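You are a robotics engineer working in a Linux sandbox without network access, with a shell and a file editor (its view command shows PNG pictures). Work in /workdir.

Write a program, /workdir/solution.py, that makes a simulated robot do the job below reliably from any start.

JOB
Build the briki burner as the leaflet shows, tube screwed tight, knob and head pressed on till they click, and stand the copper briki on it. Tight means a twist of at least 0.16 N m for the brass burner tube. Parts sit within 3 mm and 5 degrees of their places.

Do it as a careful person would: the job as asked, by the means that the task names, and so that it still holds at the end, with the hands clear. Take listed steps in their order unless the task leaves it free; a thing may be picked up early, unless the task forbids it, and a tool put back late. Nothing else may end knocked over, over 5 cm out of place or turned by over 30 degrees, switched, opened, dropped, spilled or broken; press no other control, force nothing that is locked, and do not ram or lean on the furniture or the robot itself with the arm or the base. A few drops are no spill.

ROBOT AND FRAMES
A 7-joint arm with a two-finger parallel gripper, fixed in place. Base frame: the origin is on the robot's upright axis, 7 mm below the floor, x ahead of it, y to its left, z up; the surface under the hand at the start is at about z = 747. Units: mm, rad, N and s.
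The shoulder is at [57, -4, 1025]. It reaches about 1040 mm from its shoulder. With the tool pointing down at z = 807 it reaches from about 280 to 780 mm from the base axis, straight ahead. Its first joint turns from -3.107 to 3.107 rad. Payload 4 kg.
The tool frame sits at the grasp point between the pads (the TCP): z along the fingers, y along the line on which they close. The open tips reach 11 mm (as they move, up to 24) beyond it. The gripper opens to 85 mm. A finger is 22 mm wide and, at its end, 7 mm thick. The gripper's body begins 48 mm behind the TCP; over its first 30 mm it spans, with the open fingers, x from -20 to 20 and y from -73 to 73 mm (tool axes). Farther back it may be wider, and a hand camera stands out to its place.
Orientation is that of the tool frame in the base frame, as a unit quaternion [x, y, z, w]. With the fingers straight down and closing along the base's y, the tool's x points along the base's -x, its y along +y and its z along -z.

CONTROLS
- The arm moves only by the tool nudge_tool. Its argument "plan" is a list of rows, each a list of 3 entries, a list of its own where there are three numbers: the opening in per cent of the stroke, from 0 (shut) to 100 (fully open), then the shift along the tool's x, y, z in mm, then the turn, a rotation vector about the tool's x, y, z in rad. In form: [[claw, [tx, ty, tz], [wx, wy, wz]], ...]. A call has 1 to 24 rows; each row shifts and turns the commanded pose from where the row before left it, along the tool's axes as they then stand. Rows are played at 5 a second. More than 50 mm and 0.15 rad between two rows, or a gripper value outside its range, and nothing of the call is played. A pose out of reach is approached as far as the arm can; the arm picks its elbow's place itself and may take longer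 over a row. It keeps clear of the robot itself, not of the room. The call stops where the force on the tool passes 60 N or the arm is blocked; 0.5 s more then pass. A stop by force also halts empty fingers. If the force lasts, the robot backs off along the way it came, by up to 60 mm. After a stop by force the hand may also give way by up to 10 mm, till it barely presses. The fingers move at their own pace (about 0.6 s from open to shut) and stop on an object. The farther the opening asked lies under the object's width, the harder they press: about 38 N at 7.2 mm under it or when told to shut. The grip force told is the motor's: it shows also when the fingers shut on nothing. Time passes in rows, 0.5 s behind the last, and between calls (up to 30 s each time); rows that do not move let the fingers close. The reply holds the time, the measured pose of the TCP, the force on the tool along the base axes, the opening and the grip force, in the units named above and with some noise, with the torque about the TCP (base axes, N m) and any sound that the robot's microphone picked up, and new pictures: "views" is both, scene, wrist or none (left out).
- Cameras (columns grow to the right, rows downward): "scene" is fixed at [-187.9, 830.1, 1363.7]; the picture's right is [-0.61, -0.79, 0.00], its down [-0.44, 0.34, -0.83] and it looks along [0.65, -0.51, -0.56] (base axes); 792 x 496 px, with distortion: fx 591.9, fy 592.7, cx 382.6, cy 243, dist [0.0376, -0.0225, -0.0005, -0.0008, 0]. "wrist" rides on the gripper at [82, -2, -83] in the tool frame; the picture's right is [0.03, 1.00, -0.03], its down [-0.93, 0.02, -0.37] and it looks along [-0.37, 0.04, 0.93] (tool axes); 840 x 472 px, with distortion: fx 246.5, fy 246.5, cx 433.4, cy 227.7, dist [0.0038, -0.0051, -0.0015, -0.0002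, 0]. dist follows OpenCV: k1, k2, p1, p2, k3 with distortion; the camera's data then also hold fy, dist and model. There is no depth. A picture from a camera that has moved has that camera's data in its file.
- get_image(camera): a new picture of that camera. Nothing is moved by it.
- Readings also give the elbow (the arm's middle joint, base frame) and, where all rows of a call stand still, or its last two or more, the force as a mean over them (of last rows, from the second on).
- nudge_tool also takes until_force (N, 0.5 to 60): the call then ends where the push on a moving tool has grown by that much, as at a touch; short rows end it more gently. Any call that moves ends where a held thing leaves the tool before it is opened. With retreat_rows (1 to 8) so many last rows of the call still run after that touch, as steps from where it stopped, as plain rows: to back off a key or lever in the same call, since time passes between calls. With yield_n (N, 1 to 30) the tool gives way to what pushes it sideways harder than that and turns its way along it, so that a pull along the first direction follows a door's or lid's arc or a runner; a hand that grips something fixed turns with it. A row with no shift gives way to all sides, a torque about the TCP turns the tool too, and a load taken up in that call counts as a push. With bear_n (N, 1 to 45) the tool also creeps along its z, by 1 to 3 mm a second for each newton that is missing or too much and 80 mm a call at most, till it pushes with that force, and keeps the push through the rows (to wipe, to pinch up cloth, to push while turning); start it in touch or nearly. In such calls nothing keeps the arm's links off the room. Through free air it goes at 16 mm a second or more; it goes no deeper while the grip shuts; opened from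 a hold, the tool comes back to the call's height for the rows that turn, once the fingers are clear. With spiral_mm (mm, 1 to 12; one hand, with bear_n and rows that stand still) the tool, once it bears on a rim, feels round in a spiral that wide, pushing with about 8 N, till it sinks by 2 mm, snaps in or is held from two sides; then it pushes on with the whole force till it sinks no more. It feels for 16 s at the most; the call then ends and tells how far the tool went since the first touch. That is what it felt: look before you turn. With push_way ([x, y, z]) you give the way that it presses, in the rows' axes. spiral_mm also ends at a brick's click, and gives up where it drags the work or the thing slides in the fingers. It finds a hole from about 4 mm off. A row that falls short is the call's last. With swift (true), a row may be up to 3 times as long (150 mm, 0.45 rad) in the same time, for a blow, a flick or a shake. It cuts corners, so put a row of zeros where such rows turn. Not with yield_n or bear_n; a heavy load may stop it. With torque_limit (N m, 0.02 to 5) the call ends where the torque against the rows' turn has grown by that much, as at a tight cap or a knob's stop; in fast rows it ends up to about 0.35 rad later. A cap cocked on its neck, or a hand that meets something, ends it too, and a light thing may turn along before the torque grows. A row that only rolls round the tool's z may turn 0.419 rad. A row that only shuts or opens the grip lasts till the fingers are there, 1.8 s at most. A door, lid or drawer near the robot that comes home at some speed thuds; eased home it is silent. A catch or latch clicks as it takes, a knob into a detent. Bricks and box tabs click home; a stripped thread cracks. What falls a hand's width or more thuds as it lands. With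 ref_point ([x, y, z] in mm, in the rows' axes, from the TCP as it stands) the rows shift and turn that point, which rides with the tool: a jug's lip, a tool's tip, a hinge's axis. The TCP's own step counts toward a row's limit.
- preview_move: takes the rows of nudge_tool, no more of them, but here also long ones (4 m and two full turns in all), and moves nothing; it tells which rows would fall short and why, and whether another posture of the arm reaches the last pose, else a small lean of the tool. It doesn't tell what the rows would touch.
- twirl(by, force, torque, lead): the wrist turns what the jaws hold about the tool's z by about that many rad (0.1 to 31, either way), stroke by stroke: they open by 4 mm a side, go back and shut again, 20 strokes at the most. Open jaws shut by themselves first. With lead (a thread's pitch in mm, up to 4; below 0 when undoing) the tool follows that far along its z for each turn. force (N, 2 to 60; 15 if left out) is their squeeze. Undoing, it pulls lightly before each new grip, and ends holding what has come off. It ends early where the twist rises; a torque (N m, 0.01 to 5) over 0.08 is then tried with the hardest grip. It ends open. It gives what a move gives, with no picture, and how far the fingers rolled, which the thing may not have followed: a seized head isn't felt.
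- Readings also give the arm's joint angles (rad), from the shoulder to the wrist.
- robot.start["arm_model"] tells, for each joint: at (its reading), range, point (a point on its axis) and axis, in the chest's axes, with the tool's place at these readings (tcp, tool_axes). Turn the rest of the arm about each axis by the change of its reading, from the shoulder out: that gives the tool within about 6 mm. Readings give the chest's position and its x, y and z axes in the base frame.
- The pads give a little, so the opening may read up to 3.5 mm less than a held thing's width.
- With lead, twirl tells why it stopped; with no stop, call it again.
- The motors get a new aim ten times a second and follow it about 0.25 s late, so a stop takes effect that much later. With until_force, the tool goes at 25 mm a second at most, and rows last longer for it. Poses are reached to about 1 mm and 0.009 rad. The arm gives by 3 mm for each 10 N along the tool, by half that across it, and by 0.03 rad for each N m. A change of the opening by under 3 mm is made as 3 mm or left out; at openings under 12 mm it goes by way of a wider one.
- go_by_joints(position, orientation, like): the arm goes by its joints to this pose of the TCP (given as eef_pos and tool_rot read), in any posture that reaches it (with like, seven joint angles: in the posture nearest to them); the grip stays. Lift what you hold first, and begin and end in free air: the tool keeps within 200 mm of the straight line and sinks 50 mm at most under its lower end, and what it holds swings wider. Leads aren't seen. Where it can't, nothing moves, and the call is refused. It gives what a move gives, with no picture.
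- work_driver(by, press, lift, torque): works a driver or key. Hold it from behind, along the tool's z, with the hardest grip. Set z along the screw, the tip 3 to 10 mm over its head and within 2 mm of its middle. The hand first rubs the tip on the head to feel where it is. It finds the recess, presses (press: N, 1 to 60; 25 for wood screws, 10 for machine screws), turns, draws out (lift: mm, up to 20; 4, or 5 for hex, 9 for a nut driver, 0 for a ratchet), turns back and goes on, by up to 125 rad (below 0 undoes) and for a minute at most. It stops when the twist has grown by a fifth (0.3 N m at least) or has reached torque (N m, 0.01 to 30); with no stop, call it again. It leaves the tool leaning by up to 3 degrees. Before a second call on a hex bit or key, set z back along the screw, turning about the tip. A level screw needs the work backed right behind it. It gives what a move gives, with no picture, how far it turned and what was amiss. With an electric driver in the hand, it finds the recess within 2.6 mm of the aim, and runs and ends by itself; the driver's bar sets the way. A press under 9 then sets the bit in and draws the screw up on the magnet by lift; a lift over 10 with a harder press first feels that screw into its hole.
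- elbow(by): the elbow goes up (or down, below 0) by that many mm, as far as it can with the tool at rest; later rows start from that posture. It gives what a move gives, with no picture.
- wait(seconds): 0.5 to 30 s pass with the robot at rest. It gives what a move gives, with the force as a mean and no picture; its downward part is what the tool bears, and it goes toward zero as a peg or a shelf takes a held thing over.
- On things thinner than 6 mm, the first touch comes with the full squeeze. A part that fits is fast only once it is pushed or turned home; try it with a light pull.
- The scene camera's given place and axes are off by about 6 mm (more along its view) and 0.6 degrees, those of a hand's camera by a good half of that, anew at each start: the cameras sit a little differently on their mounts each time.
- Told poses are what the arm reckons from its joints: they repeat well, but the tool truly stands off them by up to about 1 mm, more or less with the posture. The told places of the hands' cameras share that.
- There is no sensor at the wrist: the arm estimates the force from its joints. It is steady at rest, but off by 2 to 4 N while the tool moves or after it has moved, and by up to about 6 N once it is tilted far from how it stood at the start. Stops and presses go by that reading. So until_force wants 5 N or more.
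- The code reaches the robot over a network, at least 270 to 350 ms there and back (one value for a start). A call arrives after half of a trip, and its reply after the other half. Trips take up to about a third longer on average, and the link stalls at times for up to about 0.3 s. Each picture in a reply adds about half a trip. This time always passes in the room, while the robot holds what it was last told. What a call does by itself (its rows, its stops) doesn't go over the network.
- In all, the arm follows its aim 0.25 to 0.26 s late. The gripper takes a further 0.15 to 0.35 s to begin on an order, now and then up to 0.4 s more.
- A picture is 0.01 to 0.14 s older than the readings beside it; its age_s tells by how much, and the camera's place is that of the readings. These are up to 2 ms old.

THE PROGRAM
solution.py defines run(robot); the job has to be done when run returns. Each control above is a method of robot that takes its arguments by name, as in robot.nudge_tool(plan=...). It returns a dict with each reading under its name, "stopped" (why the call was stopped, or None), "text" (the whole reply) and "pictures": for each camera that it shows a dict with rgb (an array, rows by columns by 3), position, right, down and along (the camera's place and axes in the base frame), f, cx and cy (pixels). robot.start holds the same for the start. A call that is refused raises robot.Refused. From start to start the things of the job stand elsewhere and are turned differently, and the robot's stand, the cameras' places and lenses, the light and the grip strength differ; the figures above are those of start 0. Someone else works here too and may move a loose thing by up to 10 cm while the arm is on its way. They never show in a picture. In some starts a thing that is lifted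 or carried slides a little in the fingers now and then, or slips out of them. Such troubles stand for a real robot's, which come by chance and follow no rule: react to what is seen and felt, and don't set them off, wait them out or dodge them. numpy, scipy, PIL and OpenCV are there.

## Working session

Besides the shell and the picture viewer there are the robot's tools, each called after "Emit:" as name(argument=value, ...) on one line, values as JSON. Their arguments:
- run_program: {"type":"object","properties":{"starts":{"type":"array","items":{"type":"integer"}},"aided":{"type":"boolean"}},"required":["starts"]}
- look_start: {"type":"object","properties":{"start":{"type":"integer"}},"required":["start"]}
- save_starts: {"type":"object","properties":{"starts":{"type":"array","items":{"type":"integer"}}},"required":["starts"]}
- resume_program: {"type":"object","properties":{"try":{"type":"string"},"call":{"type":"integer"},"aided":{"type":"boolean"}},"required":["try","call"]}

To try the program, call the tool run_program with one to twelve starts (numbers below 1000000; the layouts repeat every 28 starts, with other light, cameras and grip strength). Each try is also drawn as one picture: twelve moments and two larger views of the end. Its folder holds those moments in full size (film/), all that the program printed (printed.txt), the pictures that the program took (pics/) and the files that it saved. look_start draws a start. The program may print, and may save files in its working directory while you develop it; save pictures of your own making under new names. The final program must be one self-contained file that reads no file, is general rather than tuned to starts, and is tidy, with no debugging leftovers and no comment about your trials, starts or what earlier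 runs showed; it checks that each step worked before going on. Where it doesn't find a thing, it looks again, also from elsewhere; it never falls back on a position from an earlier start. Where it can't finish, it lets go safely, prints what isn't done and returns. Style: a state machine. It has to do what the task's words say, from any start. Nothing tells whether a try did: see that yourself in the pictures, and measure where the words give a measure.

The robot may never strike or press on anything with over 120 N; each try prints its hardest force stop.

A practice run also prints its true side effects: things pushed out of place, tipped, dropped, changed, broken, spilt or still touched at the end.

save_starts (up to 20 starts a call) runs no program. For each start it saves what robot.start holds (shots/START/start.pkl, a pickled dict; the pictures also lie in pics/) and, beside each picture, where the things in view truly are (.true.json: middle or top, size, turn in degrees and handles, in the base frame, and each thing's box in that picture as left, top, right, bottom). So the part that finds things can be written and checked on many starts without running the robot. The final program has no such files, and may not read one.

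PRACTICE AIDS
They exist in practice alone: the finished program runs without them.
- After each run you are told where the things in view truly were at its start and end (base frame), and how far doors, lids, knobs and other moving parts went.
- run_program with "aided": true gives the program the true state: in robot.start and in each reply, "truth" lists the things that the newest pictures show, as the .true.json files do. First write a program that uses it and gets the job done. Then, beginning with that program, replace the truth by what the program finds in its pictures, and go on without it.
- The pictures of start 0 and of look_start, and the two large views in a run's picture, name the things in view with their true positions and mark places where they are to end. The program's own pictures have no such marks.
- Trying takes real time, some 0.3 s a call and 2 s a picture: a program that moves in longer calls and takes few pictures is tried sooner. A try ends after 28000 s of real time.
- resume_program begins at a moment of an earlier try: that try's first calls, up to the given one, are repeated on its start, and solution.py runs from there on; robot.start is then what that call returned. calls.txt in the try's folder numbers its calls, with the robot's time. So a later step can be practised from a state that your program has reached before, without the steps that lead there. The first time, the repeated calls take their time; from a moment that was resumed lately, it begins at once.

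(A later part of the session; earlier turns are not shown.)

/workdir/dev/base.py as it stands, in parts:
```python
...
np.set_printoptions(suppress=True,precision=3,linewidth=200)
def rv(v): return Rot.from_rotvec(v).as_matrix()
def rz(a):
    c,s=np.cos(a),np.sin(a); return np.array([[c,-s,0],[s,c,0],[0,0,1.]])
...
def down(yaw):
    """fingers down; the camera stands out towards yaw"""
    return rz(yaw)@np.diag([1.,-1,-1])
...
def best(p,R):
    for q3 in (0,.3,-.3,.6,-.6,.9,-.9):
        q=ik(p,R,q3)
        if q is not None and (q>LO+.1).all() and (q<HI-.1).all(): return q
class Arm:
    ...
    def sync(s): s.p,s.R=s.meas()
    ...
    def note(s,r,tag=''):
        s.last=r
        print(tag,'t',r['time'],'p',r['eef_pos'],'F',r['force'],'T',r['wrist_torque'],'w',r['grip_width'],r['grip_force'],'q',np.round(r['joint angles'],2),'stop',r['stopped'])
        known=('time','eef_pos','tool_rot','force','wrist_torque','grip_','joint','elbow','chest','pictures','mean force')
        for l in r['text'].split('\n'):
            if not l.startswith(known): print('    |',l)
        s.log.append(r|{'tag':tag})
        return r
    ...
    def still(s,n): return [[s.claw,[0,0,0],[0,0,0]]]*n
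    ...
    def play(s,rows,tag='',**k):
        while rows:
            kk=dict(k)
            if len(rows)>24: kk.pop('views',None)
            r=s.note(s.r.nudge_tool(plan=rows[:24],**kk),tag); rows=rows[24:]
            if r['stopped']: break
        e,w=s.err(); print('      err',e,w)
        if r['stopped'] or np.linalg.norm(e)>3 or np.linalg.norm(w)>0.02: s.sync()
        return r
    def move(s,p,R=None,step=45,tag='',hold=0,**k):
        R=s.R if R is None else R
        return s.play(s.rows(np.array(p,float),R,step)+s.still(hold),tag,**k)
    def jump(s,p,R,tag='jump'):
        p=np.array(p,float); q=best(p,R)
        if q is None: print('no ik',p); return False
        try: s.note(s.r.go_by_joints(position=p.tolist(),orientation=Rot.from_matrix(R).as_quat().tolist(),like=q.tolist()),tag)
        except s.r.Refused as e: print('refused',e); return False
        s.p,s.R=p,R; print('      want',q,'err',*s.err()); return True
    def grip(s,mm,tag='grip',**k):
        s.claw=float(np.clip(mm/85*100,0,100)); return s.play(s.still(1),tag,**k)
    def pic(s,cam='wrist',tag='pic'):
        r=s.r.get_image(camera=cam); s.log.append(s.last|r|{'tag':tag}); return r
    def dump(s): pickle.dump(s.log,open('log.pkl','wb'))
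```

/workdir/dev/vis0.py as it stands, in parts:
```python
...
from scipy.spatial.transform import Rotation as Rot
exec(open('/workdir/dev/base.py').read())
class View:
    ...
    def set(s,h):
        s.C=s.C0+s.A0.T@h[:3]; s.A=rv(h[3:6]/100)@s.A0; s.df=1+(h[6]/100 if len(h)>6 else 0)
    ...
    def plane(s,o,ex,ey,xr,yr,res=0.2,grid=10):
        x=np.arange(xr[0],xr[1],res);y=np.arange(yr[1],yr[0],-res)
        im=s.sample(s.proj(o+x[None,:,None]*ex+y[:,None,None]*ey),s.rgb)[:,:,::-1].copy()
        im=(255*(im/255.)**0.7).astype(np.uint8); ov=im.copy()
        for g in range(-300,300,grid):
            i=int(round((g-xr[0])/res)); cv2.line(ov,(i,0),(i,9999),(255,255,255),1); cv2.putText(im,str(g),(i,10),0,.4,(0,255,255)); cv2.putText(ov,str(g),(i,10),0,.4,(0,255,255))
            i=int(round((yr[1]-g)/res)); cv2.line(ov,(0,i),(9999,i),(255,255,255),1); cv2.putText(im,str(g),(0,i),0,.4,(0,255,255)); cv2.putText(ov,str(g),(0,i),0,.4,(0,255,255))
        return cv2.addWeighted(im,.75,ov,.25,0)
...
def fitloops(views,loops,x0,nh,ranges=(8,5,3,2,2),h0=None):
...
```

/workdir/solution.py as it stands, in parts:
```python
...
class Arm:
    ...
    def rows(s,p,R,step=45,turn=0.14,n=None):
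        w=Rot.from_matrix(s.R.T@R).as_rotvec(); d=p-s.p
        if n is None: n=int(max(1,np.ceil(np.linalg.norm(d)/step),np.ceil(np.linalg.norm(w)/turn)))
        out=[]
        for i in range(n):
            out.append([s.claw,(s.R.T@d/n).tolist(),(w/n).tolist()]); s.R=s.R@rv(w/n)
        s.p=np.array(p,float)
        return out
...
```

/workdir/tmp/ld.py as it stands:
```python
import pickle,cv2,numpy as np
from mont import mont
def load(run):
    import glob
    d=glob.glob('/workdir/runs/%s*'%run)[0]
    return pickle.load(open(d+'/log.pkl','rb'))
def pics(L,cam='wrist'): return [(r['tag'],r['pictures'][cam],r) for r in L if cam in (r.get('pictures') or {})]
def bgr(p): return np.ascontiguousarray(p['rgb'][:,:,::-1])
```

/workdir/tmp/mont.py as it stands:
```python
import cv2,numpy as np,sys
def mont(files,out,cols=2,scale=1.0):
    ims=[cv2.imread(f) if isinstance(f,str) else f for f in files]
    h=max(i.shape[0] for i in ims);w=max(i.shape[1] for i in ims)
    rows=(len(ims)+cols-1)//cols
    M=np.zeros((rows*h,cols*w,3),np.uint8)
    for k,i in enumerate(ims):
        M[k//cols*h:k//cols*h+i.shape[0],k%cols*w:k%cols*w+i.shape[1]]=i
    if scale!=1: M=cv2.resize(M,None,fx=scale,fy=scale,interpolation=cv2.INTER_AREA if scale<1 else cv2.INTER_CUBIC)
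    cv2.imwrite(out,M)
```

```bash
cd /workdir/tmp; cat > g3.py <<'E'
from ld import *
exec(open('../dev/vis0.py').read())
P=pics(load('006'));V=[View(p,r) for t,p,r in P]
for v in V: v.set(np.array([-2.296,-1.277,4.041,-0.266,0.508,0.314]))
s=0.98;Z=np.array([0,0,1.])
def circ(r,z,n=40): a=np.arange(n)*2*np.pi/n; return np.c_[r*np.cos(a),r*np.sin(a),np.full(n,z)]
def fc(name,vs,c,r,z,rg=(4,3,2,2)):
    x=fitloops([V[i] for i in vs],lambda x:[circ(x[3],0)+x[:3]],np.r_[c,z,r],0,rg);print(name,x,'r',x[3]/s,'h',(x[2]-747)/s);return x
if __name__=='__main__':
    fc('shield rim',(16,17,18),(321,540),39.4,763.5)
    sh=fc('shield hole',(16,17,18,19,8),(321,540),7,750.5)
    hd=fc('head',(13,14,15,12,7,10),(509,501),17.6,764)
    kb=fc('knob',(19,20,21,16,3),(271,432),12.2,766)
    tk=fc('tank',(1,2,3,4,5,6,7,8,9),(381.4,320.85),73.5,786)
    st=np.array([381.4,320.85])+45*np.array([np.cos(2.858-1.047),np.sin(2.858-1.047)])
    st=fc('stem base',(1,2,3,4,5,6,7,8,12),st,8,794,(6,4,3,2));print(st[:2]-[381.38,320.85],np.hypot(*(st[:2]-[381.38,320.85])),np.arctan2(st[1]-320.85,st[0]-381.38)-2.858)
    fc('stem top',(1,2,3,4,5,6,7,8,12),st[:2],2.4,807,(3,2,2))
    fc('stud top',(1,2,3,4,5,6,7,8,12),(381.4,320.85),4.3,820.5,(3,2,2))
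    def side(i,c,xr,yr,res=.2):
        o=np.r_[c[:2],747.];v=V[i];d=o-v.C;d[2]=0;d/=np.linalg.norm(d);return v.plane(o,np.cross(d,Z)*s,Z*s,xr,yr,res)
    ims=[side(12,st,(-40,40),(20,100)),side(16,kb,(-40,40),(-30,50)),side(1,hd,(-40,40),(-30,50)),side(19,sh,(-45,35),(-30,50))]
    a=np.radians(-98);ax=np.array([np.cos(a)*.99,np.sin(a)*.99,-.139]);o=np.array([463,438,759.])
    for i in (12,10,11,13):
        e=np.cross(V[i].C-o,ax);e/=np.linalg.norm(e);ims.append(V[i].plane(o,ax*s,e*s,(-40,40),(-40,40)))
    mont(ims,'a.jpg',4)
E
python3 g3.py
```

```text
n 124 med 0.19171643953224982
shield rim [321.15  539.533 763.523  39.72 ] r 40.53072350201563 h 16.860057654248198
n 204 med 0.2202203709584183
shield hole [321.182 539.453 749.695   7.202] r 7.348991396015862 h 2.7501530912142784
n 244 med 0.3672019317547853
head [509.326 500.065 763.859  17.351] r 17.704958444777247 h 17.203250323468545
n 176 med 0.7137687994194701
knob [271.614 431.694 765.844  12.558] r 12.814358652026558 h 19.22821211720157
n 196 med 0.5392307051142633
tank [381.701 321.771 791.28   71.387] r 72.84404324519184 h 45.18321163354152
n 337 med 0.22257269802593882
stem base [369.668 368.936 796.306   7.255] r 7.402781896791909 h 50.31186010945193
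[-11.712  48.086] 49.49210069714366 -1.0482991990476342
n 314 med 0.2721605846481813
stem top [369.669 368.922 808.833   2.1  ] r 2.142381009231282 h 63.09443746241188
n 272 med 0.43482443529542103
stud top [381.403 320.892 820.004   4.148] r 4.232223982602451 h 74.49359465418819
```

View /workdir/tmp/a.jpg

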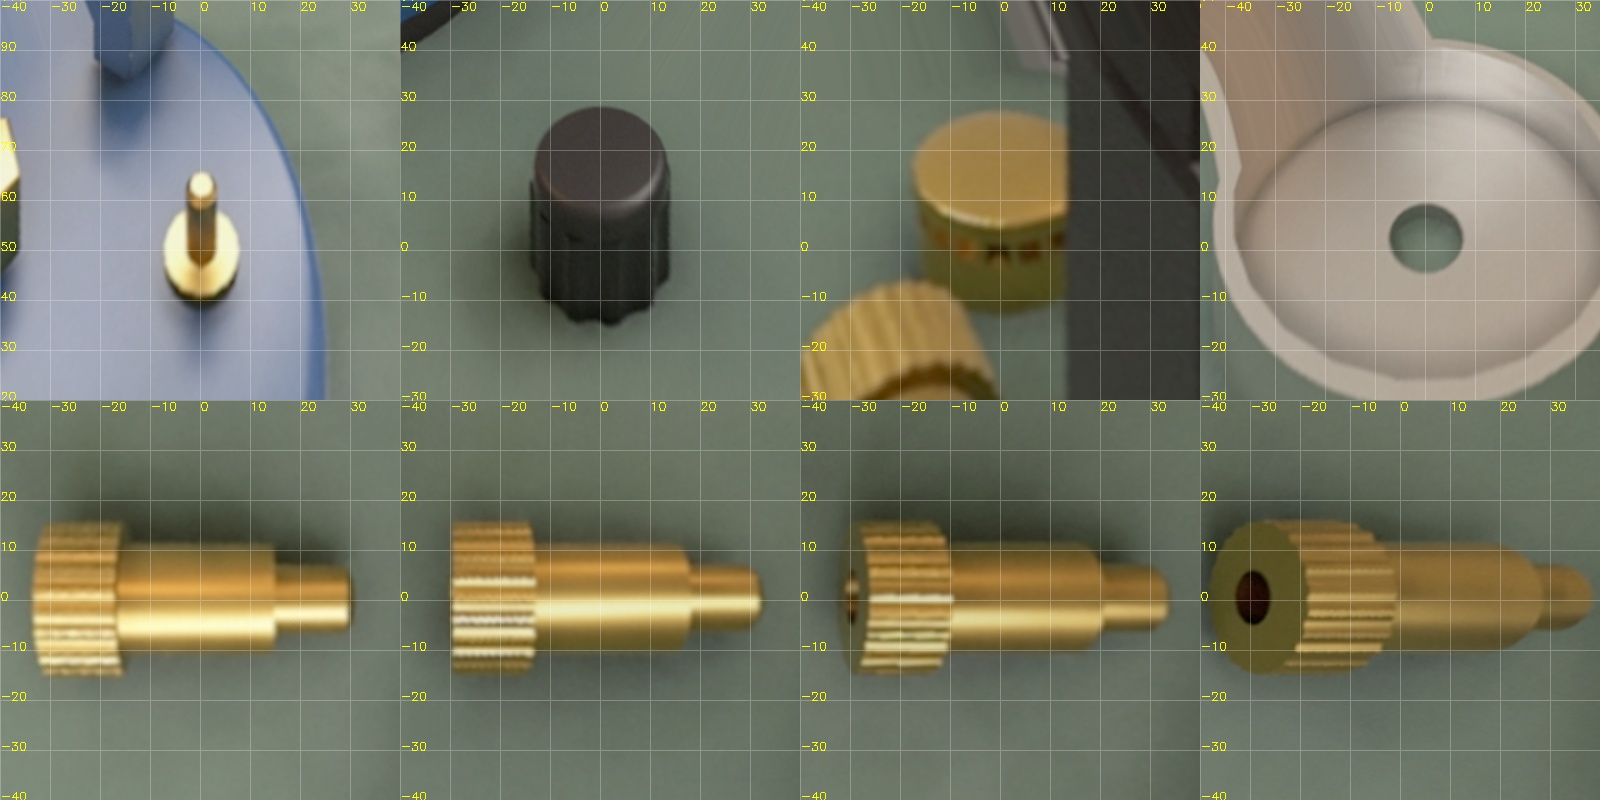

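```bash
cd /workdir/tmp
cat > g4.py <<'E'
from g3 import *
import json
ims=[]
a=np.radians(-59);e=np.array([np.cos(a),np.sin(a),0])
for i,c in ((25,(598,219)),(23,(598,219)),(22,(598,219))):
    ims.append(V[i].plane(np.r_[c,747.],e*s,Z*s,(-50,50),(0,130),.25))
ims.append(V[22].plane(np.r_[571,184,747+27.7*s],e*s,np.cross(Z,e)*s,(-50,50),(-65,65),.25))
row1=np.hstack(ims);ims=[]
for k in (20,17):
    st=pickle.load(open(f'../shots/{k}/start.pkl','rb'));d=json.load(open(f'../shots/{k}/pics/000_scene.true.json'))['things'];ss=d[0]['size'][0]/150
    b=[t for t in d if 'copper' in t['name']][0];a=np.radians(b['yaw']);e=np.array([np.cos(a),np.sin(a),0])
    ims.append(View(st['pictures']['scene']).plane(np.r_[b['centre'][:2],b['foot_top_z'][0]]-e*43.8*ss,e*ss,Z*ss,(-60,140),(-30,130),.25))
cv2.imwrite('a.jpg',np.vstack([row1,np.hstack(ims)]))
fc('briki rim',(25,26,23,0),(726.6,211.7),27,826,(8,5,3,2))
ims=[]
for k in (1,23,10,13,22):
    st=pickle.load(open(f'../shots/{k}/start.pkl','rb'));v=View(st['pictures']['scene']);o=np.array(st['eef_pos']);d=o-v.C
    print(k,d)
    ims.append(v.plane(o,np.array([0,1.,0]) if abs(d[0])>abs(d[1]) else np.array([-1.,0,0]),Z,(-130,130),(-50,250),.8,20))
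mont(ims,'b.jpg',5)
E
python3 g4.py
```

```text
n 137 med 0.3582325979620447
briki rim [726.727 210.734 823.007  30.033] r 30.64583653518438 h 77.55850715580655
1 [ 594.8 -421.2 -514.3]
23 [ 565.3 -338.8 -451.9]
10 [-289.4  488.4 -406.1]
13 [-122.2  619.9 -468. ]
22 [-368.7  249.7 -415.7]
```

View /workdir/tmp/a.jpg

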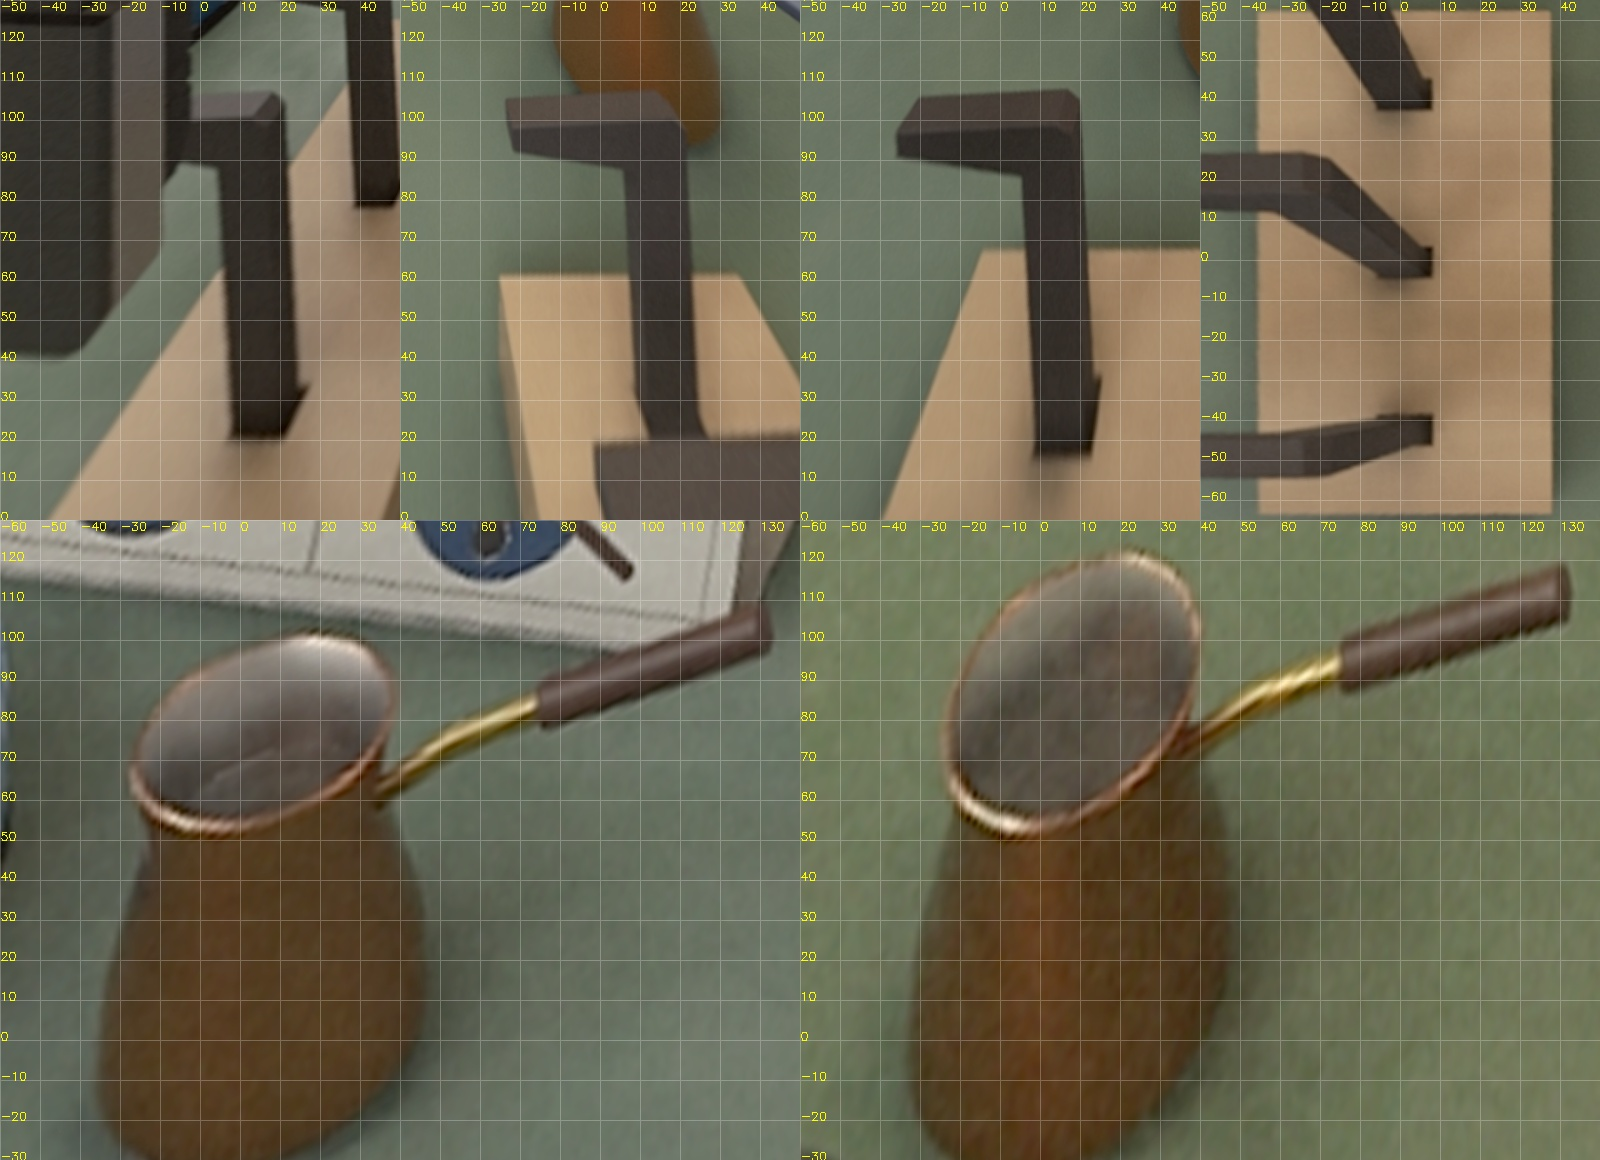

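View /workdir/tmp/b.jpg

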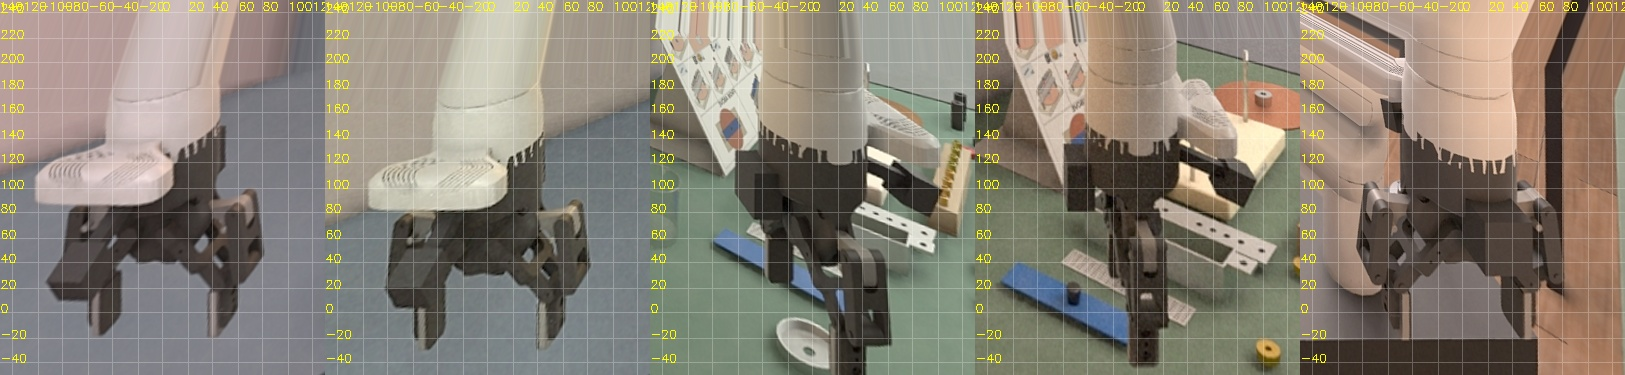

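```bash
cd /workdir
python3 - <<'E'
s=open('dev/base.py').read()
s=s.replace("def rv(v)","_f=open('out.txt','w') if __name__!='__main__' and 'solution' in globals().get('__file__','') else None\nif _f:\n    import builtins\n    def print(*a): builtins.print(*a,file=_f,flush=True)\ndef tipz(w): return 24.3-57.15+np.sqrt(57.15**2-(w/2-5.4)**2)\ndef rv(v)",1)
s=s.replace(",'q',np.round(r['joint angles'],2),'stop',r['stopped'])",",'q3',r['joint angles'][2])")
s=s.replace("print('      err',e,w)","(tag and print('      err',e.round(1),w))")
open('dev/base.py','w').write(s)
E
cat > dev/e2.py <<'E'
def run(robot):
    a=Arm(robot)
    try: go(a,robot)
    finally: a.dump()
s=.98;Z=np.array([0,0,1.]);T0=747.
def mm(w): return w/.85
def go(a,robot):
    R=down(1.81)
    k=np.array([271.6,431.7,T0+4+tipz(26)])
    a.claw=mm(45);a.move(k+Z*60,R);a.move(k,step=15,tag='at knob',views='wrist');a.grip(0,views='wrist')
    a.move(k+Z*100,views='wrist',tag='lift')
    t=np.array([369.67,368.92,k[2]+63.2*s])
    a.move(t+Z*38);a.move(t+Z*4,step=15,hold=3,views='both',tag='over')
    a.move(t-Z*16,step=2,until_force=6,tag='touch',views='wrist')
    a.play(a.still(5),'spiral',bear_n=12,spiral_mm=3,views='wrist');a.sync()
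    a.play(a.still(15),'press',bear_n=45,views='wrist');a.sync()
    a.play(a.still(3),'rest')
    a.grip(42);a.move(t+Z*100,views='both',tag='up')
    # tube
    y=np.radians(-98);d=np.array([np.cos(y),np.sin(y),0]);ax=d*.99-Z*.139;c=np.array([463,438,759.])+np.cross(Z,d)*.7
    base=c-ax*30*s;th=np.radians(53);b=d*np.cos(th)+Z*np.sin(th)
    x=d*np.sin(th)-Z*np.cos(th);R=np.c_[x,np.cross(-b,x),-b]
    tip=base+ax*26*s;tip[2]=T0+9.5;p=tip+b*tipz(21)
    a.move([450,400,950]);a.claw=mm(40);a.move([p[0],p[1]+40,950],R,views='both',tag='tilted')
    print(best(p,R))
    # first turn it so that the tip points along the table
    Rv=down(y+np.pi);pv=base+ax*30*s;pv[2]=T0+3+tipz(21)
    a.move([450,400,950],down(y));a.move(pv+Z*150,down(0));a.move(pv+Z*100,Rv);a.move(pv,step=15,tag='at tube',views='wrist');a.grip(0,views='wrist')
    a.move(pv+Z*110,views='wrist')
    y2=np.radians(135);D=rz(y2-y);q=np.array([330,450,pv[2]])
    a.move(q+Z*110,D@Rv);a.move(q+Z*5,step=20);a.move(q-Z*3,step=2,until_force=5,tag='lay');a.grip(40,views='wrist');a.move(q+Z*60,views='wrist')
    p=q+D@(p-pv);R=D@R;base=q+D@(base-pv);ax=D@ax;d=D@d
    a.move(q+Z*120,down(1));a.move(p+Z*80,R);a.move(p,step=10,tag='at tube2',views='both');a.grip(0,views='wrist');a.move(p+Z*120,views='wrist')
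    U=rv(np.cross(d,Z)*np.radians(98))
    U2=rz(np.pi)@U;spot=np.array([330,450,T0])
    p2=spot+U2@(p-base);R2=U2@R;print(best(p2,R2))
    a.jump(p2+Z*130,R2);a.move(p2+Z*5,step=20,views='both',tag='stand');a.move(p2-Z*5,step=2,until_force=5,tag='stand');a.grip(42,views='wrist')
    a.move(a.p-R2[:,2]*30+Z*30);a.move(a.p+Z*100)
    a.jump(spot+Z*150-down(.9)[:,0]*60,down(.9));a.pic();a.move(spot+Z*100,views='both')
E
cat dev/base.py dev/e2.py > solution.py
```

```text
(no output)
```

Emit:
run_program(starts=[26], aided=true)

```text
start 26: the program ran to its end; ended at 115 s after 39 calls; force stops 0; side effects: none; picture: runs/007_start26/film.png
truly, at the start (base frame, mm): blue burner tank middle [381.0, 321.0, 783.0], turned -166.0 degrees; steel wind shield middle [321.0, 540.0, 755.0], turned -143.0 degrees; black pot support middle [527.0, 177.0, 801.0], turned -59.0 degrees; black pot support middle [563.0, 198.0, 801.0], turned -59.0 degrees; black pot support middle [598.0, 219.0, 801.0], turned -59.0 degrees; copper briki middle [763.0, 189.0, 800.0], turned -32.0 degrees; black valve knob middle [271.0, 432.0, 757.0], turned -86.0 degrees; brass burner tube middle [463.0, 438.0, 759.0], turned -98.0 degrees; brass burner head middle [509.0, 501.0, 757.0], turned 44.0 degrees; small parts block middle [571.0, 184.0, 760.0], turned -59.0 degrees; blue trough lid middle [259.0, 611.0, 762.0], turned 45.0 degrees
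truly, at the end (base frame, mm): blue burner tank middle [439.0, 252.0, 783.0], turned -166.0 degrees; steel wind shield middle [321.0, 540.0, 755.0], turned -143.0 degrees; black pot support middle [527.0, 177.0, 801.0], turned -59.0 degrees; black pot support middle [563.0, 198.0, 801.0], turned -59.0 degrees; black pot support middle [598.0, 219.0, 801.0], turned -59.0 degrees; copper briki middle [763.0, 189.0, 800.0], turned -32.0 degrees; black valve knob middle [372.0, 373.0, 757.0], turned -90.0 degrees; brass burner tube middle [463.0, 438.0, 759.0], turned -98.0 degrees; brass burner head middle [509.0, 501.0, 757.0], turned 44.0 degrees; blue trough lid middle [259.0, 611.0, 762.0], turned 45.0 degrees; batter sieve middle [219.0, 666.0, 758.0], turned 46.0 degrees; brass thumb nut middle [61.0, 508.0, 756.0], turned -85.0 degrees; batter trough middle [150.0, 707.0, 771.0], turned 45.0 degrees; small parts block middle [571.0, 184.0, 760.0], turned -59.0 degrees; briki burner leaflet middle [712.0, 509.0, 878.0], turned -48.0 degrees; brass thumb nut middle [7.0, 641.0, 756.0], turned -34.0 degrees
```

```bash
cd /workdir; cut -c1-260 runs/007*/out.txt | grep -v '^ t' | head -70; cd tmp;  python3 -c "
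from ld import *
L=load('007');P=pics(L);S=pics(L,'scene')
print([(i,t) for i,(t,p,r) in enumerate(P)])
mont([bgr(P[i][1]) for i in (1,2,3,4)]+[bgr(S[i][1]) for i in (4,5)],'a.jpg',2,.8)
"
```

```text
at knob t 4.3 p [271.4, 431.6, 774.4] F [0.9, -1.1, 0.2] T [0.33, 0.11, 0.06] w 45.3 0.1 q3 0.11
      err [-0.2 -0.1 -0.4] [-0.002  0.001  0.001]
grip t 6.6 p [271.3, 431.6, 774.8] F [1.6, -0.8, 0.2] T [0.27, 0.25, 0.05] w 26.5 31.3 q3 0.11
      err [-0.3 -0.1  0. ] [-0.002  0.001 -0.002]
lift t 8.9 p [271.3, 431.5, 873.5] F [0.4, -0.5, -0.3] T [0.14, -0.07, 0.02] w 26.5 32.1 q3 0.148
      err [-0.3 -0.2 -1.3] [-0.002  0.001 -0.002]
over t 13.3 p [368.9, 369.6, 840.6] F [0.5, -0.2, -0.2] T [0.19, 0.12, -0.2] w 26.5 32.0 q3 0.148
      err [-0.8  0.7 -0.1] [-0.002  0.001 -0.002]
touch t 16.5 p [369.3, 370.1, 820.5] F [1.3, -0.6, 0.6] T [0.17, -0.01, 0.07] w 26.5 31.5 q3 0.138
      err [-0.4  1.2 -0.2] [-0.002  0.001 -0.002]
spiral t 36.7 p [370.2, 372.1, 774.5] F [-1.7, 1.1, 7.9] T [-0.17, -0.05, 0.11] w 26.5 32.2 q3 0.086
    | the tool went since the first touch: [1.5, 2.3, -0.4]
      err [  0.5   3.2 -46.2] [-0.002  0.004  0.005]
press t 40.7 p [371.7, 373.5, 770.7] F [-7.8, -7.6, 48.2] T [-0.56, 0.46, -0.06] w 26.0 31.4 q3 0.079
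      err [ 1.5  1.4 -3.8] [ 0.     0.    -0.009]
rest t 42.3 p [371.7, 373.6, 770.7] F [-7.6, -8.0, 47.9] T [-0.45, 0.37, -0.14] w 26.0 31.1 q3 0.079
      err [0.  0.1 0. ] [0. 0. 0.]
grip t 44.7 p [372.1, 373.3, 770.7] F [0.1, 0.5, 0.3] T [-0.11, -0.01, 0.0] w 42.3 0.0 q3 0.075
      err [ 0.4 -0.2  0. ] [0. 0. 0.]
up t 47.0 p [369.0, 367.0, 912.7] F [-0.3, 0.5, -0.5] T [0.02, -0.15, -0.15] w 42.3 0.0 q3 0.07
      err [ -0.7  -1.9 -24. ] [0. 0. 0.]
tilted t 54.5 p [463.0, 467.0, 949.2] F [1.0, 1.1, -0.8] T [0.04, -0.07, -0.1] w 39.1 0.0 q3 -1.384
      err [ 0.8 -0.4 -0.8] [0.    0.004 0.002]
[ 0.571  0.838  0.     1.859 -1.594  0.474 -0.796]
    | out of reach, approached as far as the arm can: row 1 (row 1: joint 6, 7 at its end (1 is at the shoulder); short by 3.0 mm and 0.07 rad)
    | out of reach, approached as far as the arm can: row 1 (row 1: joint 6, 7 at its end (1 is at the shoulder); short by 4.0 mm and 0.14 rad)
at tube t 62.6 p [461.4, 424.2, 823.8] F [1.2, -0.7, 0.5] T [0.28, 0.02, 0.04] w 39.1 0.0 q3 -1.751
    | out of reach, approached as far as the arm can: row 9 (row 9: joint 7 at its end (1 is at the shoulder); short by 7.0 mm and 0.017 rad)
      err [ -2.3 -13.7  49.7] [-0.003  0.003  0.008]
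grip t 64.4 p [461.4, 424.2, 823.9] F [1.2, -0.7, 0.6] T [0.29, 0.04, 0.05] w 0.0 23.9 q3 -1.751
      err [0.  0.  0.1] [-0.    -0.003 -0.   ]
    | out of reach, approached as far as the arm can: row 1 (row 1: joint 7 at its end (1 is at the shoulder); short by 20.0 mm and 0.0 rad)
    | out of reach, approached as far as the arm can: row 1 (row 1: joint 7 at its end (1 is at the shoulder); short by 19.0 mm and 0.122 rad)
lay t 70.8 p [329.8, 450.6, 772.0] F [1.2, -0.6, 1.0] T [0.19, 0.09, 0.07] w 0.0 24.3 q3 -1.703
      err [-0.2  0.6  0.9] [0. 0. 0.]
grip t 72.2 p [329.9, 450.7, 772.3] F [1.2, -0.6, 0.9] T [0.21, 0.1, 0.07] w 40.0 0.0 q3 -1.703
      err [-0.1  0.7  1.2] [ 0.001 -0.001  0.   ]
    | out of reach, approached as far as the arm can: row 4 (row 4: joint 7 at its end (1 is at the shoulder); short by 3.0 mm and 0.14 rad)
at tube2 t 83.1 p [323.0, 457.0, 775.4] F [1.7, 1.3, -0.2] T [-0.15, 0.07, -0.08] w 40.0 0.1 q3 -0.864
      err [ 0.5 -0.5 -0.3] [ 0.001 -0.003 -0.011]
grip t 85.1 p [322.6, 457.0, 775.6] F [0.6, 1.4, -1.2] T [-0.27, 0.17, -0.21] w 0.0 26.3 q3 -0.867
      err [ 0.1 -0.5 -0.1] [-0.004  0.006 -0.009]
[ 1.469  1.328  0.     0.899  0.755  1.713 -2.472]
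jump t 96.3 p [317.4, 462.6, 914.6] F [0.3, 1.8, -0.5] T [-0.26, -0.13, -0.26] w 0.0 25.1 q3 -0.01
      want [ 1.469  1.118  0.     0.931  0.781  1.842 -2.346] err [ 0.158 -0.158  0.033] [ 0.002 -0.    -0.003]
stand t 98.5 p [317.3, 462.5, 789.5] F [1.4, 1.6, -0.3] T [-0.3, 0.03, -0.18] w 0.0 24.9 q3 0.009
      err [ 0.1 -0.3 -0.1] [-0.     0.001 -0.002]
stand t 100.7 p [317.5, 462.5, 779.9] F [1.3, 2.0, -0.2] T [-0.13, -0.09, -0.21] w 0.0 25.6 q3 0.009
      err [ 0.3 -0.3  0.3] [-0.     0.001 -0.002]
grip t 102.3 p [317.5, 462.5, 780.2] F [1.2, 2.1, -0.2] T [-0.13, -0.1, -0.19] w 42.3 0.0 q3 0.009
      err [ 0.3 -0.3  0.6] [-0.     0.001 -0.002]
jump t 112.4 p [292.5, 402.4, 896.4] F [-0.2, -0.3, 0.8] T [-0.03, -0.25, -0.17] w 42.3 0.1 q3 0.0
      want [ 1.045  0.522  0.     1.671 -0.     0.949 -0.145] err [-0.203 -0.6   -0.6  ] [-0.002 -0.001  0.002]
[(0, 'start'), (1, 'at knob'), (2, 'grip'), (3, 'lift'), (4, 'over'), (5, 'touch'), (6, 'spiral'), (7, 'press'), (8, 'up'), (9, 'tilted'), (10, 'at tube'), (11, 'grip'), (12, ''), (13, 'grip'), (14, ''), (15, 'at tube2'), (16, 'grip'), (17, ''), (18, 'stand'), (19, 'grip'), (20, 'pic'), (21, '')]
```

View /workdir/tmp/a.jpg

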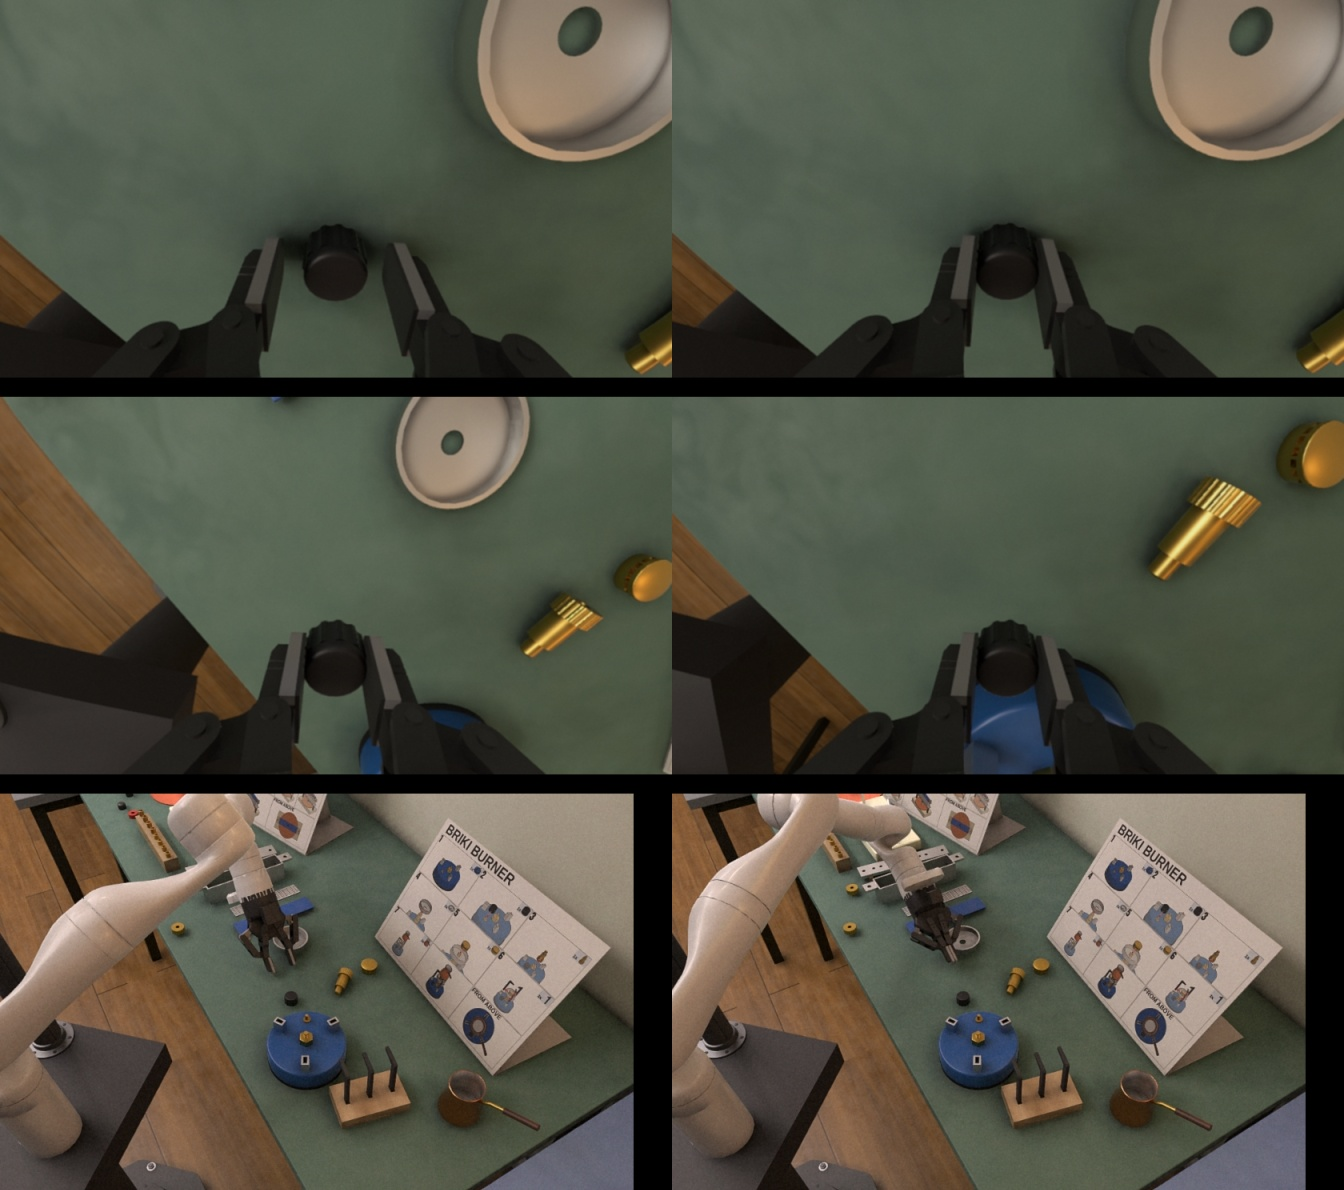

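```bash
cd /workdir; mkdir -p src
cat > src/a_head.py <<'E'
"""Builds the briki burner and stands the briki on it.

A state machine takes the leaflet's steps in order: knob, tube, wind shield, head,
three pot supports, briki. Each part is found by its colour, measured by fitting its
outline to pictures from the hand camera, and seated by feel.

Lengths are in mm. The parts' dimensions are those that go with a tank 150 mm wide;
the scale of the set at hand is measured.
"""
import itertools

import cv2
import numpy as np
from scipy import ndimage
from scipy.optimize import least_squares
from scipy.spatial.transform import Rotation

X, Y, Z = np.eye(3)
TAU = 2 * np.pi


class Setback(Exception):
    """A step did not work out and has to be taken up again."""


# ---------------------------------------------------------------- geometry

def norm(v):
    return np.linalg.norm(v, axis=-1)


def unit(v):
    return v / np.maximum(norm(v), 1e-9)[..., None]


def wrap(angle):
    return (angle + np.pi) % TAU - np.pi


def heading(angle):
    return np.array([np.cos(angle), np.sin(angle), 0.0])


def bearing(v):
    return np.arctan2(v[1], v[0])


def turn(vector):
    return Rotation.from_rotvec(vector).as_matrix()


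def turn_of(matrix):
    return Rotation.from_matrix(matrix).as_rotvec()


def about_y(angle):
    c, s = np.cos(angle), np.sin(angle)
    return np.array([[c, 0, s], [0, 1, 0], [-s, 0, c]])


def about_z(angle):
    c, s = np.cos(angle), np.sin(angle)
    return np.array([[c, -s, 0], [s, c, 0], [0, 0, 1]])


def fingers_down(yaw):
    """The tool's axes with the fingers down and the camera standing out towards yaw."""
    return about_z(yaw) @ np.diag([1.0, -1.0, -1.0])


class Pose:
    """A place p and axes R (as columns)."""

    def __init__(self, p=(0, 0, 0), R=None):
        self.p = np.array(p, float)
        self.R = np.eye(3) if R is None else R

    def __call__(self, points):
        return np.asarray(points) @ self.R.T + self.p

    def __matmul__(self, other):
        return Pose(self(other.p), self.R @ other.R)

    def __add__(self, shift):
        return Pose(self.p + shift, self.R)

    def inverse(self):
        return Pose(-self.p @ self.R, self.R.T)

    def turned(self, R, pivot):
        return Pose(pivot + R @ (self.p - pivot), R @ self.R)

    @property
    def axis(self):
        return self.R[:, 2]

    @property
    def yaw(self):
        return bearing(self.R[:, 0])

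    @property
    def tilt(self):
        return np.arccos(np.clip(self.R[2, 2], -1, 1))


E
cat > src/b_arm.py <<'E'
# ---------------------------------------------------------------- the arm

STROKE = 85.0
CAMERA_IN_TOOL = np.array([80.0, 0.0, -82.0])


def tip_reach(opening):
    """How far the finger tips stand beyond the TCP at this opening."""
    return np.sqrt(57.15 ** 2 - (opening / 2 - 5.4) ** 2) - 32.85


class Kinematics:
    """Shoulder, elbow and wrist of the arm, with the link lengths of its model."""

    SIDE_STEPS = (-11.8, 12.9)

    def __init__(self, start):
        model = start["arm_model"]
        point = np.array(model["point"])
        axis = np.array(model["axis"])
        self.shoulder = np.array(start["chest position"]) + [*point[0, :2], point[1, 2]]
        self.upper = abs((point[3] - point[1]) @ axis[2])
        self.fore = abs((point[5] - point[3]) @ axis[4])
        self.hand = norm(model["tcp"] - point[5])
        self.low, self.high = np.array(model["range"]).T

    def chain(self, q):
        """The elbow, the wrist and the tool's pose at these joint angles."""
        R = about_z(q[0]) @ about_y(q[1])
        elbow = self.shoulder + R @ [0, self.SIDE_STEPS[0], self.upper]
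        R = R @ about_z(-q[2]) @ about_y(q[3])
        wrist = elbow + R @ [0, self.SIDE_STEPS[1], self.fore]
        R = R @ about_z(-q[4]) @ about_y(q[5]) @ about_z(np.pi - q[6])
        return elbow, wrist, Pose(wrist + self.hand * R[:, 2], R)

    def solve(self, pose):
        """The joint angles for a pose with the elbow up, or None if it is too far off."""
        w = pose.p - self.hand * pose.axis - self.shoulder
        bend = (w @ w - self.upper ** 2 - self.fore ** 2) / (2 * self.upper * self.fore)
        if abs(bend) > 1:
            return None
        q1, q4 = bearing(w), np.arccos(bend)
        q2 = np.arccos(w[2] / norm(w)) - np.arctan2(self.fore * np.sin(q4), self.upper + self.fore * bend)
        m = (about_z(q1) @ about_y(q2 + q4)).T @ pose.R
        return np.array([q1, q2, 0.0, q4, -np.arctan2(m[1, 2], m[0, 2]),
                         np.arccos(np.clip(m[2, 2], -1, 1)), np.arctan2(m[2, 1], m[2, 0])])

    def slack(self, pose):
        """How far the joints stay from their ends in a pose, in rad; below 0 it is out of reach."""
        q = self.solve(pose)
        if q is None:
            return -1.0
        return min((q - self.low).min() - 0.1, (self.high - q).min() - 0.1, q[3] - 0.25, q[5] - 0.2)

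    def outward(self, point):
        return bearing(point - self.shoulder)


class Arm:
    """Moves the tool and keeps the newest readings."""

    def __init__(self, robot):
        self.robot = robot
        self.kinematics = Kinematics(robot.start)
        self.reply = robot.start
        self.opening = min(STROKE, self.width)

    @property
    def pose(self):
        return Pose(self.reply["eef_pos"], Rotation.from_quat(self.reply["tool_rot"]).as_matrix())

    @property
    def joints(self):
        return np.array(self.reply["joint angles"])

    @property
    def width(self):
        return self.reply["grip_width"]

    @property
    def force(self):
        return np.array(self.reply.get("mean force", self.reply["force"]))

    def call(self, control, **arguments):
        try:
            self.reply = getattr(self.robot, control)(**arguments)
        except self.robot.Refused as refusal:
            raise Setback(f"{control} was refused: {refusal}") from None
        return self.reply

    def row(self, shift=(0, 0, 0), twist=(0, 0, 0)):
        return [100 * self.opening / STROKE, [float(v) for v in shift], [float(v) for v in twist]]

    def rows_to(self, goal, step):
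        """Rows that lead straight to the goal, no more than step long."""
        here = self.pose
        shift, twist = goal.p - here.p, turn_of(here.R.T @ goal.R)
        count = int(max(norm(shift) / step, norm(twist) / 0.12)) + 1
        return [self.row(shift @ here.R @ turn(twist * i / count) / count, twist / count) for i in range(count)]

    def play(self, rows, **options):
        """Plays rows; tells whether they were stopped."""
        for first in range(0, len(rows), 24):
            if self.call("nudge_tool", plan=rows[first:first + 24], **options)["stopped"]:
                return True
        return False

    def move(self, goal, step=30.0):
        """Goes straight to the goal through free air."""
        stopped = self.play(self.rows_to(goal, step) + [self.row()])
        if stopped or norm(self.pose.p - goal.p) > 20:
            raise Setback("the hand did not get where it was sent")

    def swing(self, goal):
        """Goes to the goal by the joints, with the elbow up."""
        reply = self.call("go_by_joints", position=goal.p.tolist(),
                          orientation=Rotation.from_matrix(goal.R).as_quat().tolist(),
                          like=self.kinematics.solve(goal).tolist())
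        if reply["stopped"]:
            raise Setback("the arm was stopped on its way")

    def rest(self, rows=3, **options):
        return self.play([self.row()] * rows, **options)

    def grip(self, opening):
        self.opening = float(np.clip(opening, 0, STROKE))
        self.rest(2)


E
cat > dev/hook.py <<'E'

# ---- dev hook
import pickle as _pk, builtins as _b, traceback as _tb
np.set_printoptions(suppress=True,precision=2,linewidth=200)
_out=None;_log=[]
def dbg(*a):
    if _out: _b.print(*a,file=_out,flush=True)
def print(*a):
    dbg('PRINT',*a)
class _Spy:
    def __init__(s,r): s._r=r; s.start=r.start; s.Refused=r.Refused; s.n=0; s.np=0; s.last=r.start; _log.append(r.start|{'tag':'start'})
    def __getattr__(s,name):
        f=getattr(s._r,name)
        def g(**k):
            import sys
            fr=sys._getframe(1);st=[]
            while fr and len(st)<8: st.append(fr.f_code.co_name); fr=fr.f_back
            tag='<'.join([x for x in st if x not in('call','play','run','<module>','_run_code','_run_module_as_main')][:3])
            try: r=f(**k)
            except s.Refused as e: dbg('  REFUSED',name,e); raise
            if 'time' in r:
                s.last=r; s.n+=1
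                dbg('  #%d %s %s t%.0f'%(s.n,tag,{a:b for a,b in k.items() if a not in('plan','position','orientation','like')} or '',r['time']),r['eef_pos'],'F',r['force'],'w',r['grip_width'],'q3 %.2f'%r['joint angles'][2])
                for l in r['text'].split('\n'):
                    if not l.startswith(('time','eef_pos','tool_rot','force','wrist_torque','grip_','joint','elbow','chest','pictures','mean force')): dbg('      |',l[:230])
            if r.get('pictures'): s.np+=1; dbg('  pic',s.np,tag)
            _log.append(s.last|{'pictures':{}}|r|{'tag':tag,'args':k,'name':name})
            return r
        return g
_run=run
def run(robot):
    global _out
    _out=open('out.txt','w')
    try: _run(_Spy(robot))
    except Exception: dbg(_tb.format_exc()); raise
    finally:
        for r in _log:
            r['pictures']={c:p|{'rgb':cv2.imencode('.png',p['rgb'])[1]} for c,p in (r.get('pictures') or {}).items()}
        _pk.dump(_log,open('log.pkl','wb'))
E
cat > dev/e3.py <<'E'
def aim(target,yaw,tilt,dist):
    R=fingers_down(yaw)@about_y(tilt)
    return Pose(target-R@(CAMERA_IN_TOOL+dist*about_y(-0.3)[:,2]),R)
def run(robot):
    a=Arm(robot);K=a.kinematics
    t=robot.start['truth'][0];c=np.array(t['centre']);c[2]=t['foot_top_z'][1]
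    a.move(Pose([*a.pose.p[:2],1080],a.pose.R))
    for az,r in ((10,520),(12,720),(36,720),(60,720),(66,520),(38,520)):
        az=np.radians(az);p=K.shoulder+heading(az)*r;p[2]=745
        g=aim(p,az,0.3 if r<600 else 0.45,440);dbg(g.p,K.solve(g))
        a.swing(g);robot.get_image(camera='wrist')
    robot.get_image(camera='scene')
    az=K.outward(c)
    for y,tl,d in ((0,.3,260),(0,.75,200),(2,0,210),(0,0.05,210),(-2,0,210)):
        g=aim(c,az+y,tl,d)
        if K.slack(g)<0: g=g.turned(turn(-heading(az+np.pi/2)*.15),c)
        if K.slack(g)>0: a.swing(g);robot.get_image(camera='wrist')
E
cat src/a_head.py src/b_arm.py dev/e3.py dev/hook.py > solution.py
cat > tmp/ld.py <<'E'
import pickle,cv2,numpy as np,glob
from mont import mont
np.set_printoptions(suppress=True,precision=2,linewidth=200)
def rundir(run): return sorted(glob.glob('/workdir/runs/%s*'%run))[0]
def load(run):
    L=pickle.load(open(rundir(run)+'/log.pkl','rb'))
    for r in L:
        for p in (r.get('pictures') or {}).values():
            if p['rgb'].ndim<3: p['rgb']=cv2.imdecode(p['rgb'],1)
    return L
def pics(L,cam='wrist'): return [(r['tag'],r['pictures'][cam],r) for r in L if cam in (r.get('pictures') or {})]
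def allpics(L): return [(r['tag'],list(r['pictures'].values())[-1],r) for r in L if r.get('pictures')]
def bgr(p): return np.ascontiguousarray(p['rgb'][:,:,::-1])
E
df -h /workdir | tail -1
```

```text
/dev/vda        252G  1.6G   80G   2% /
```

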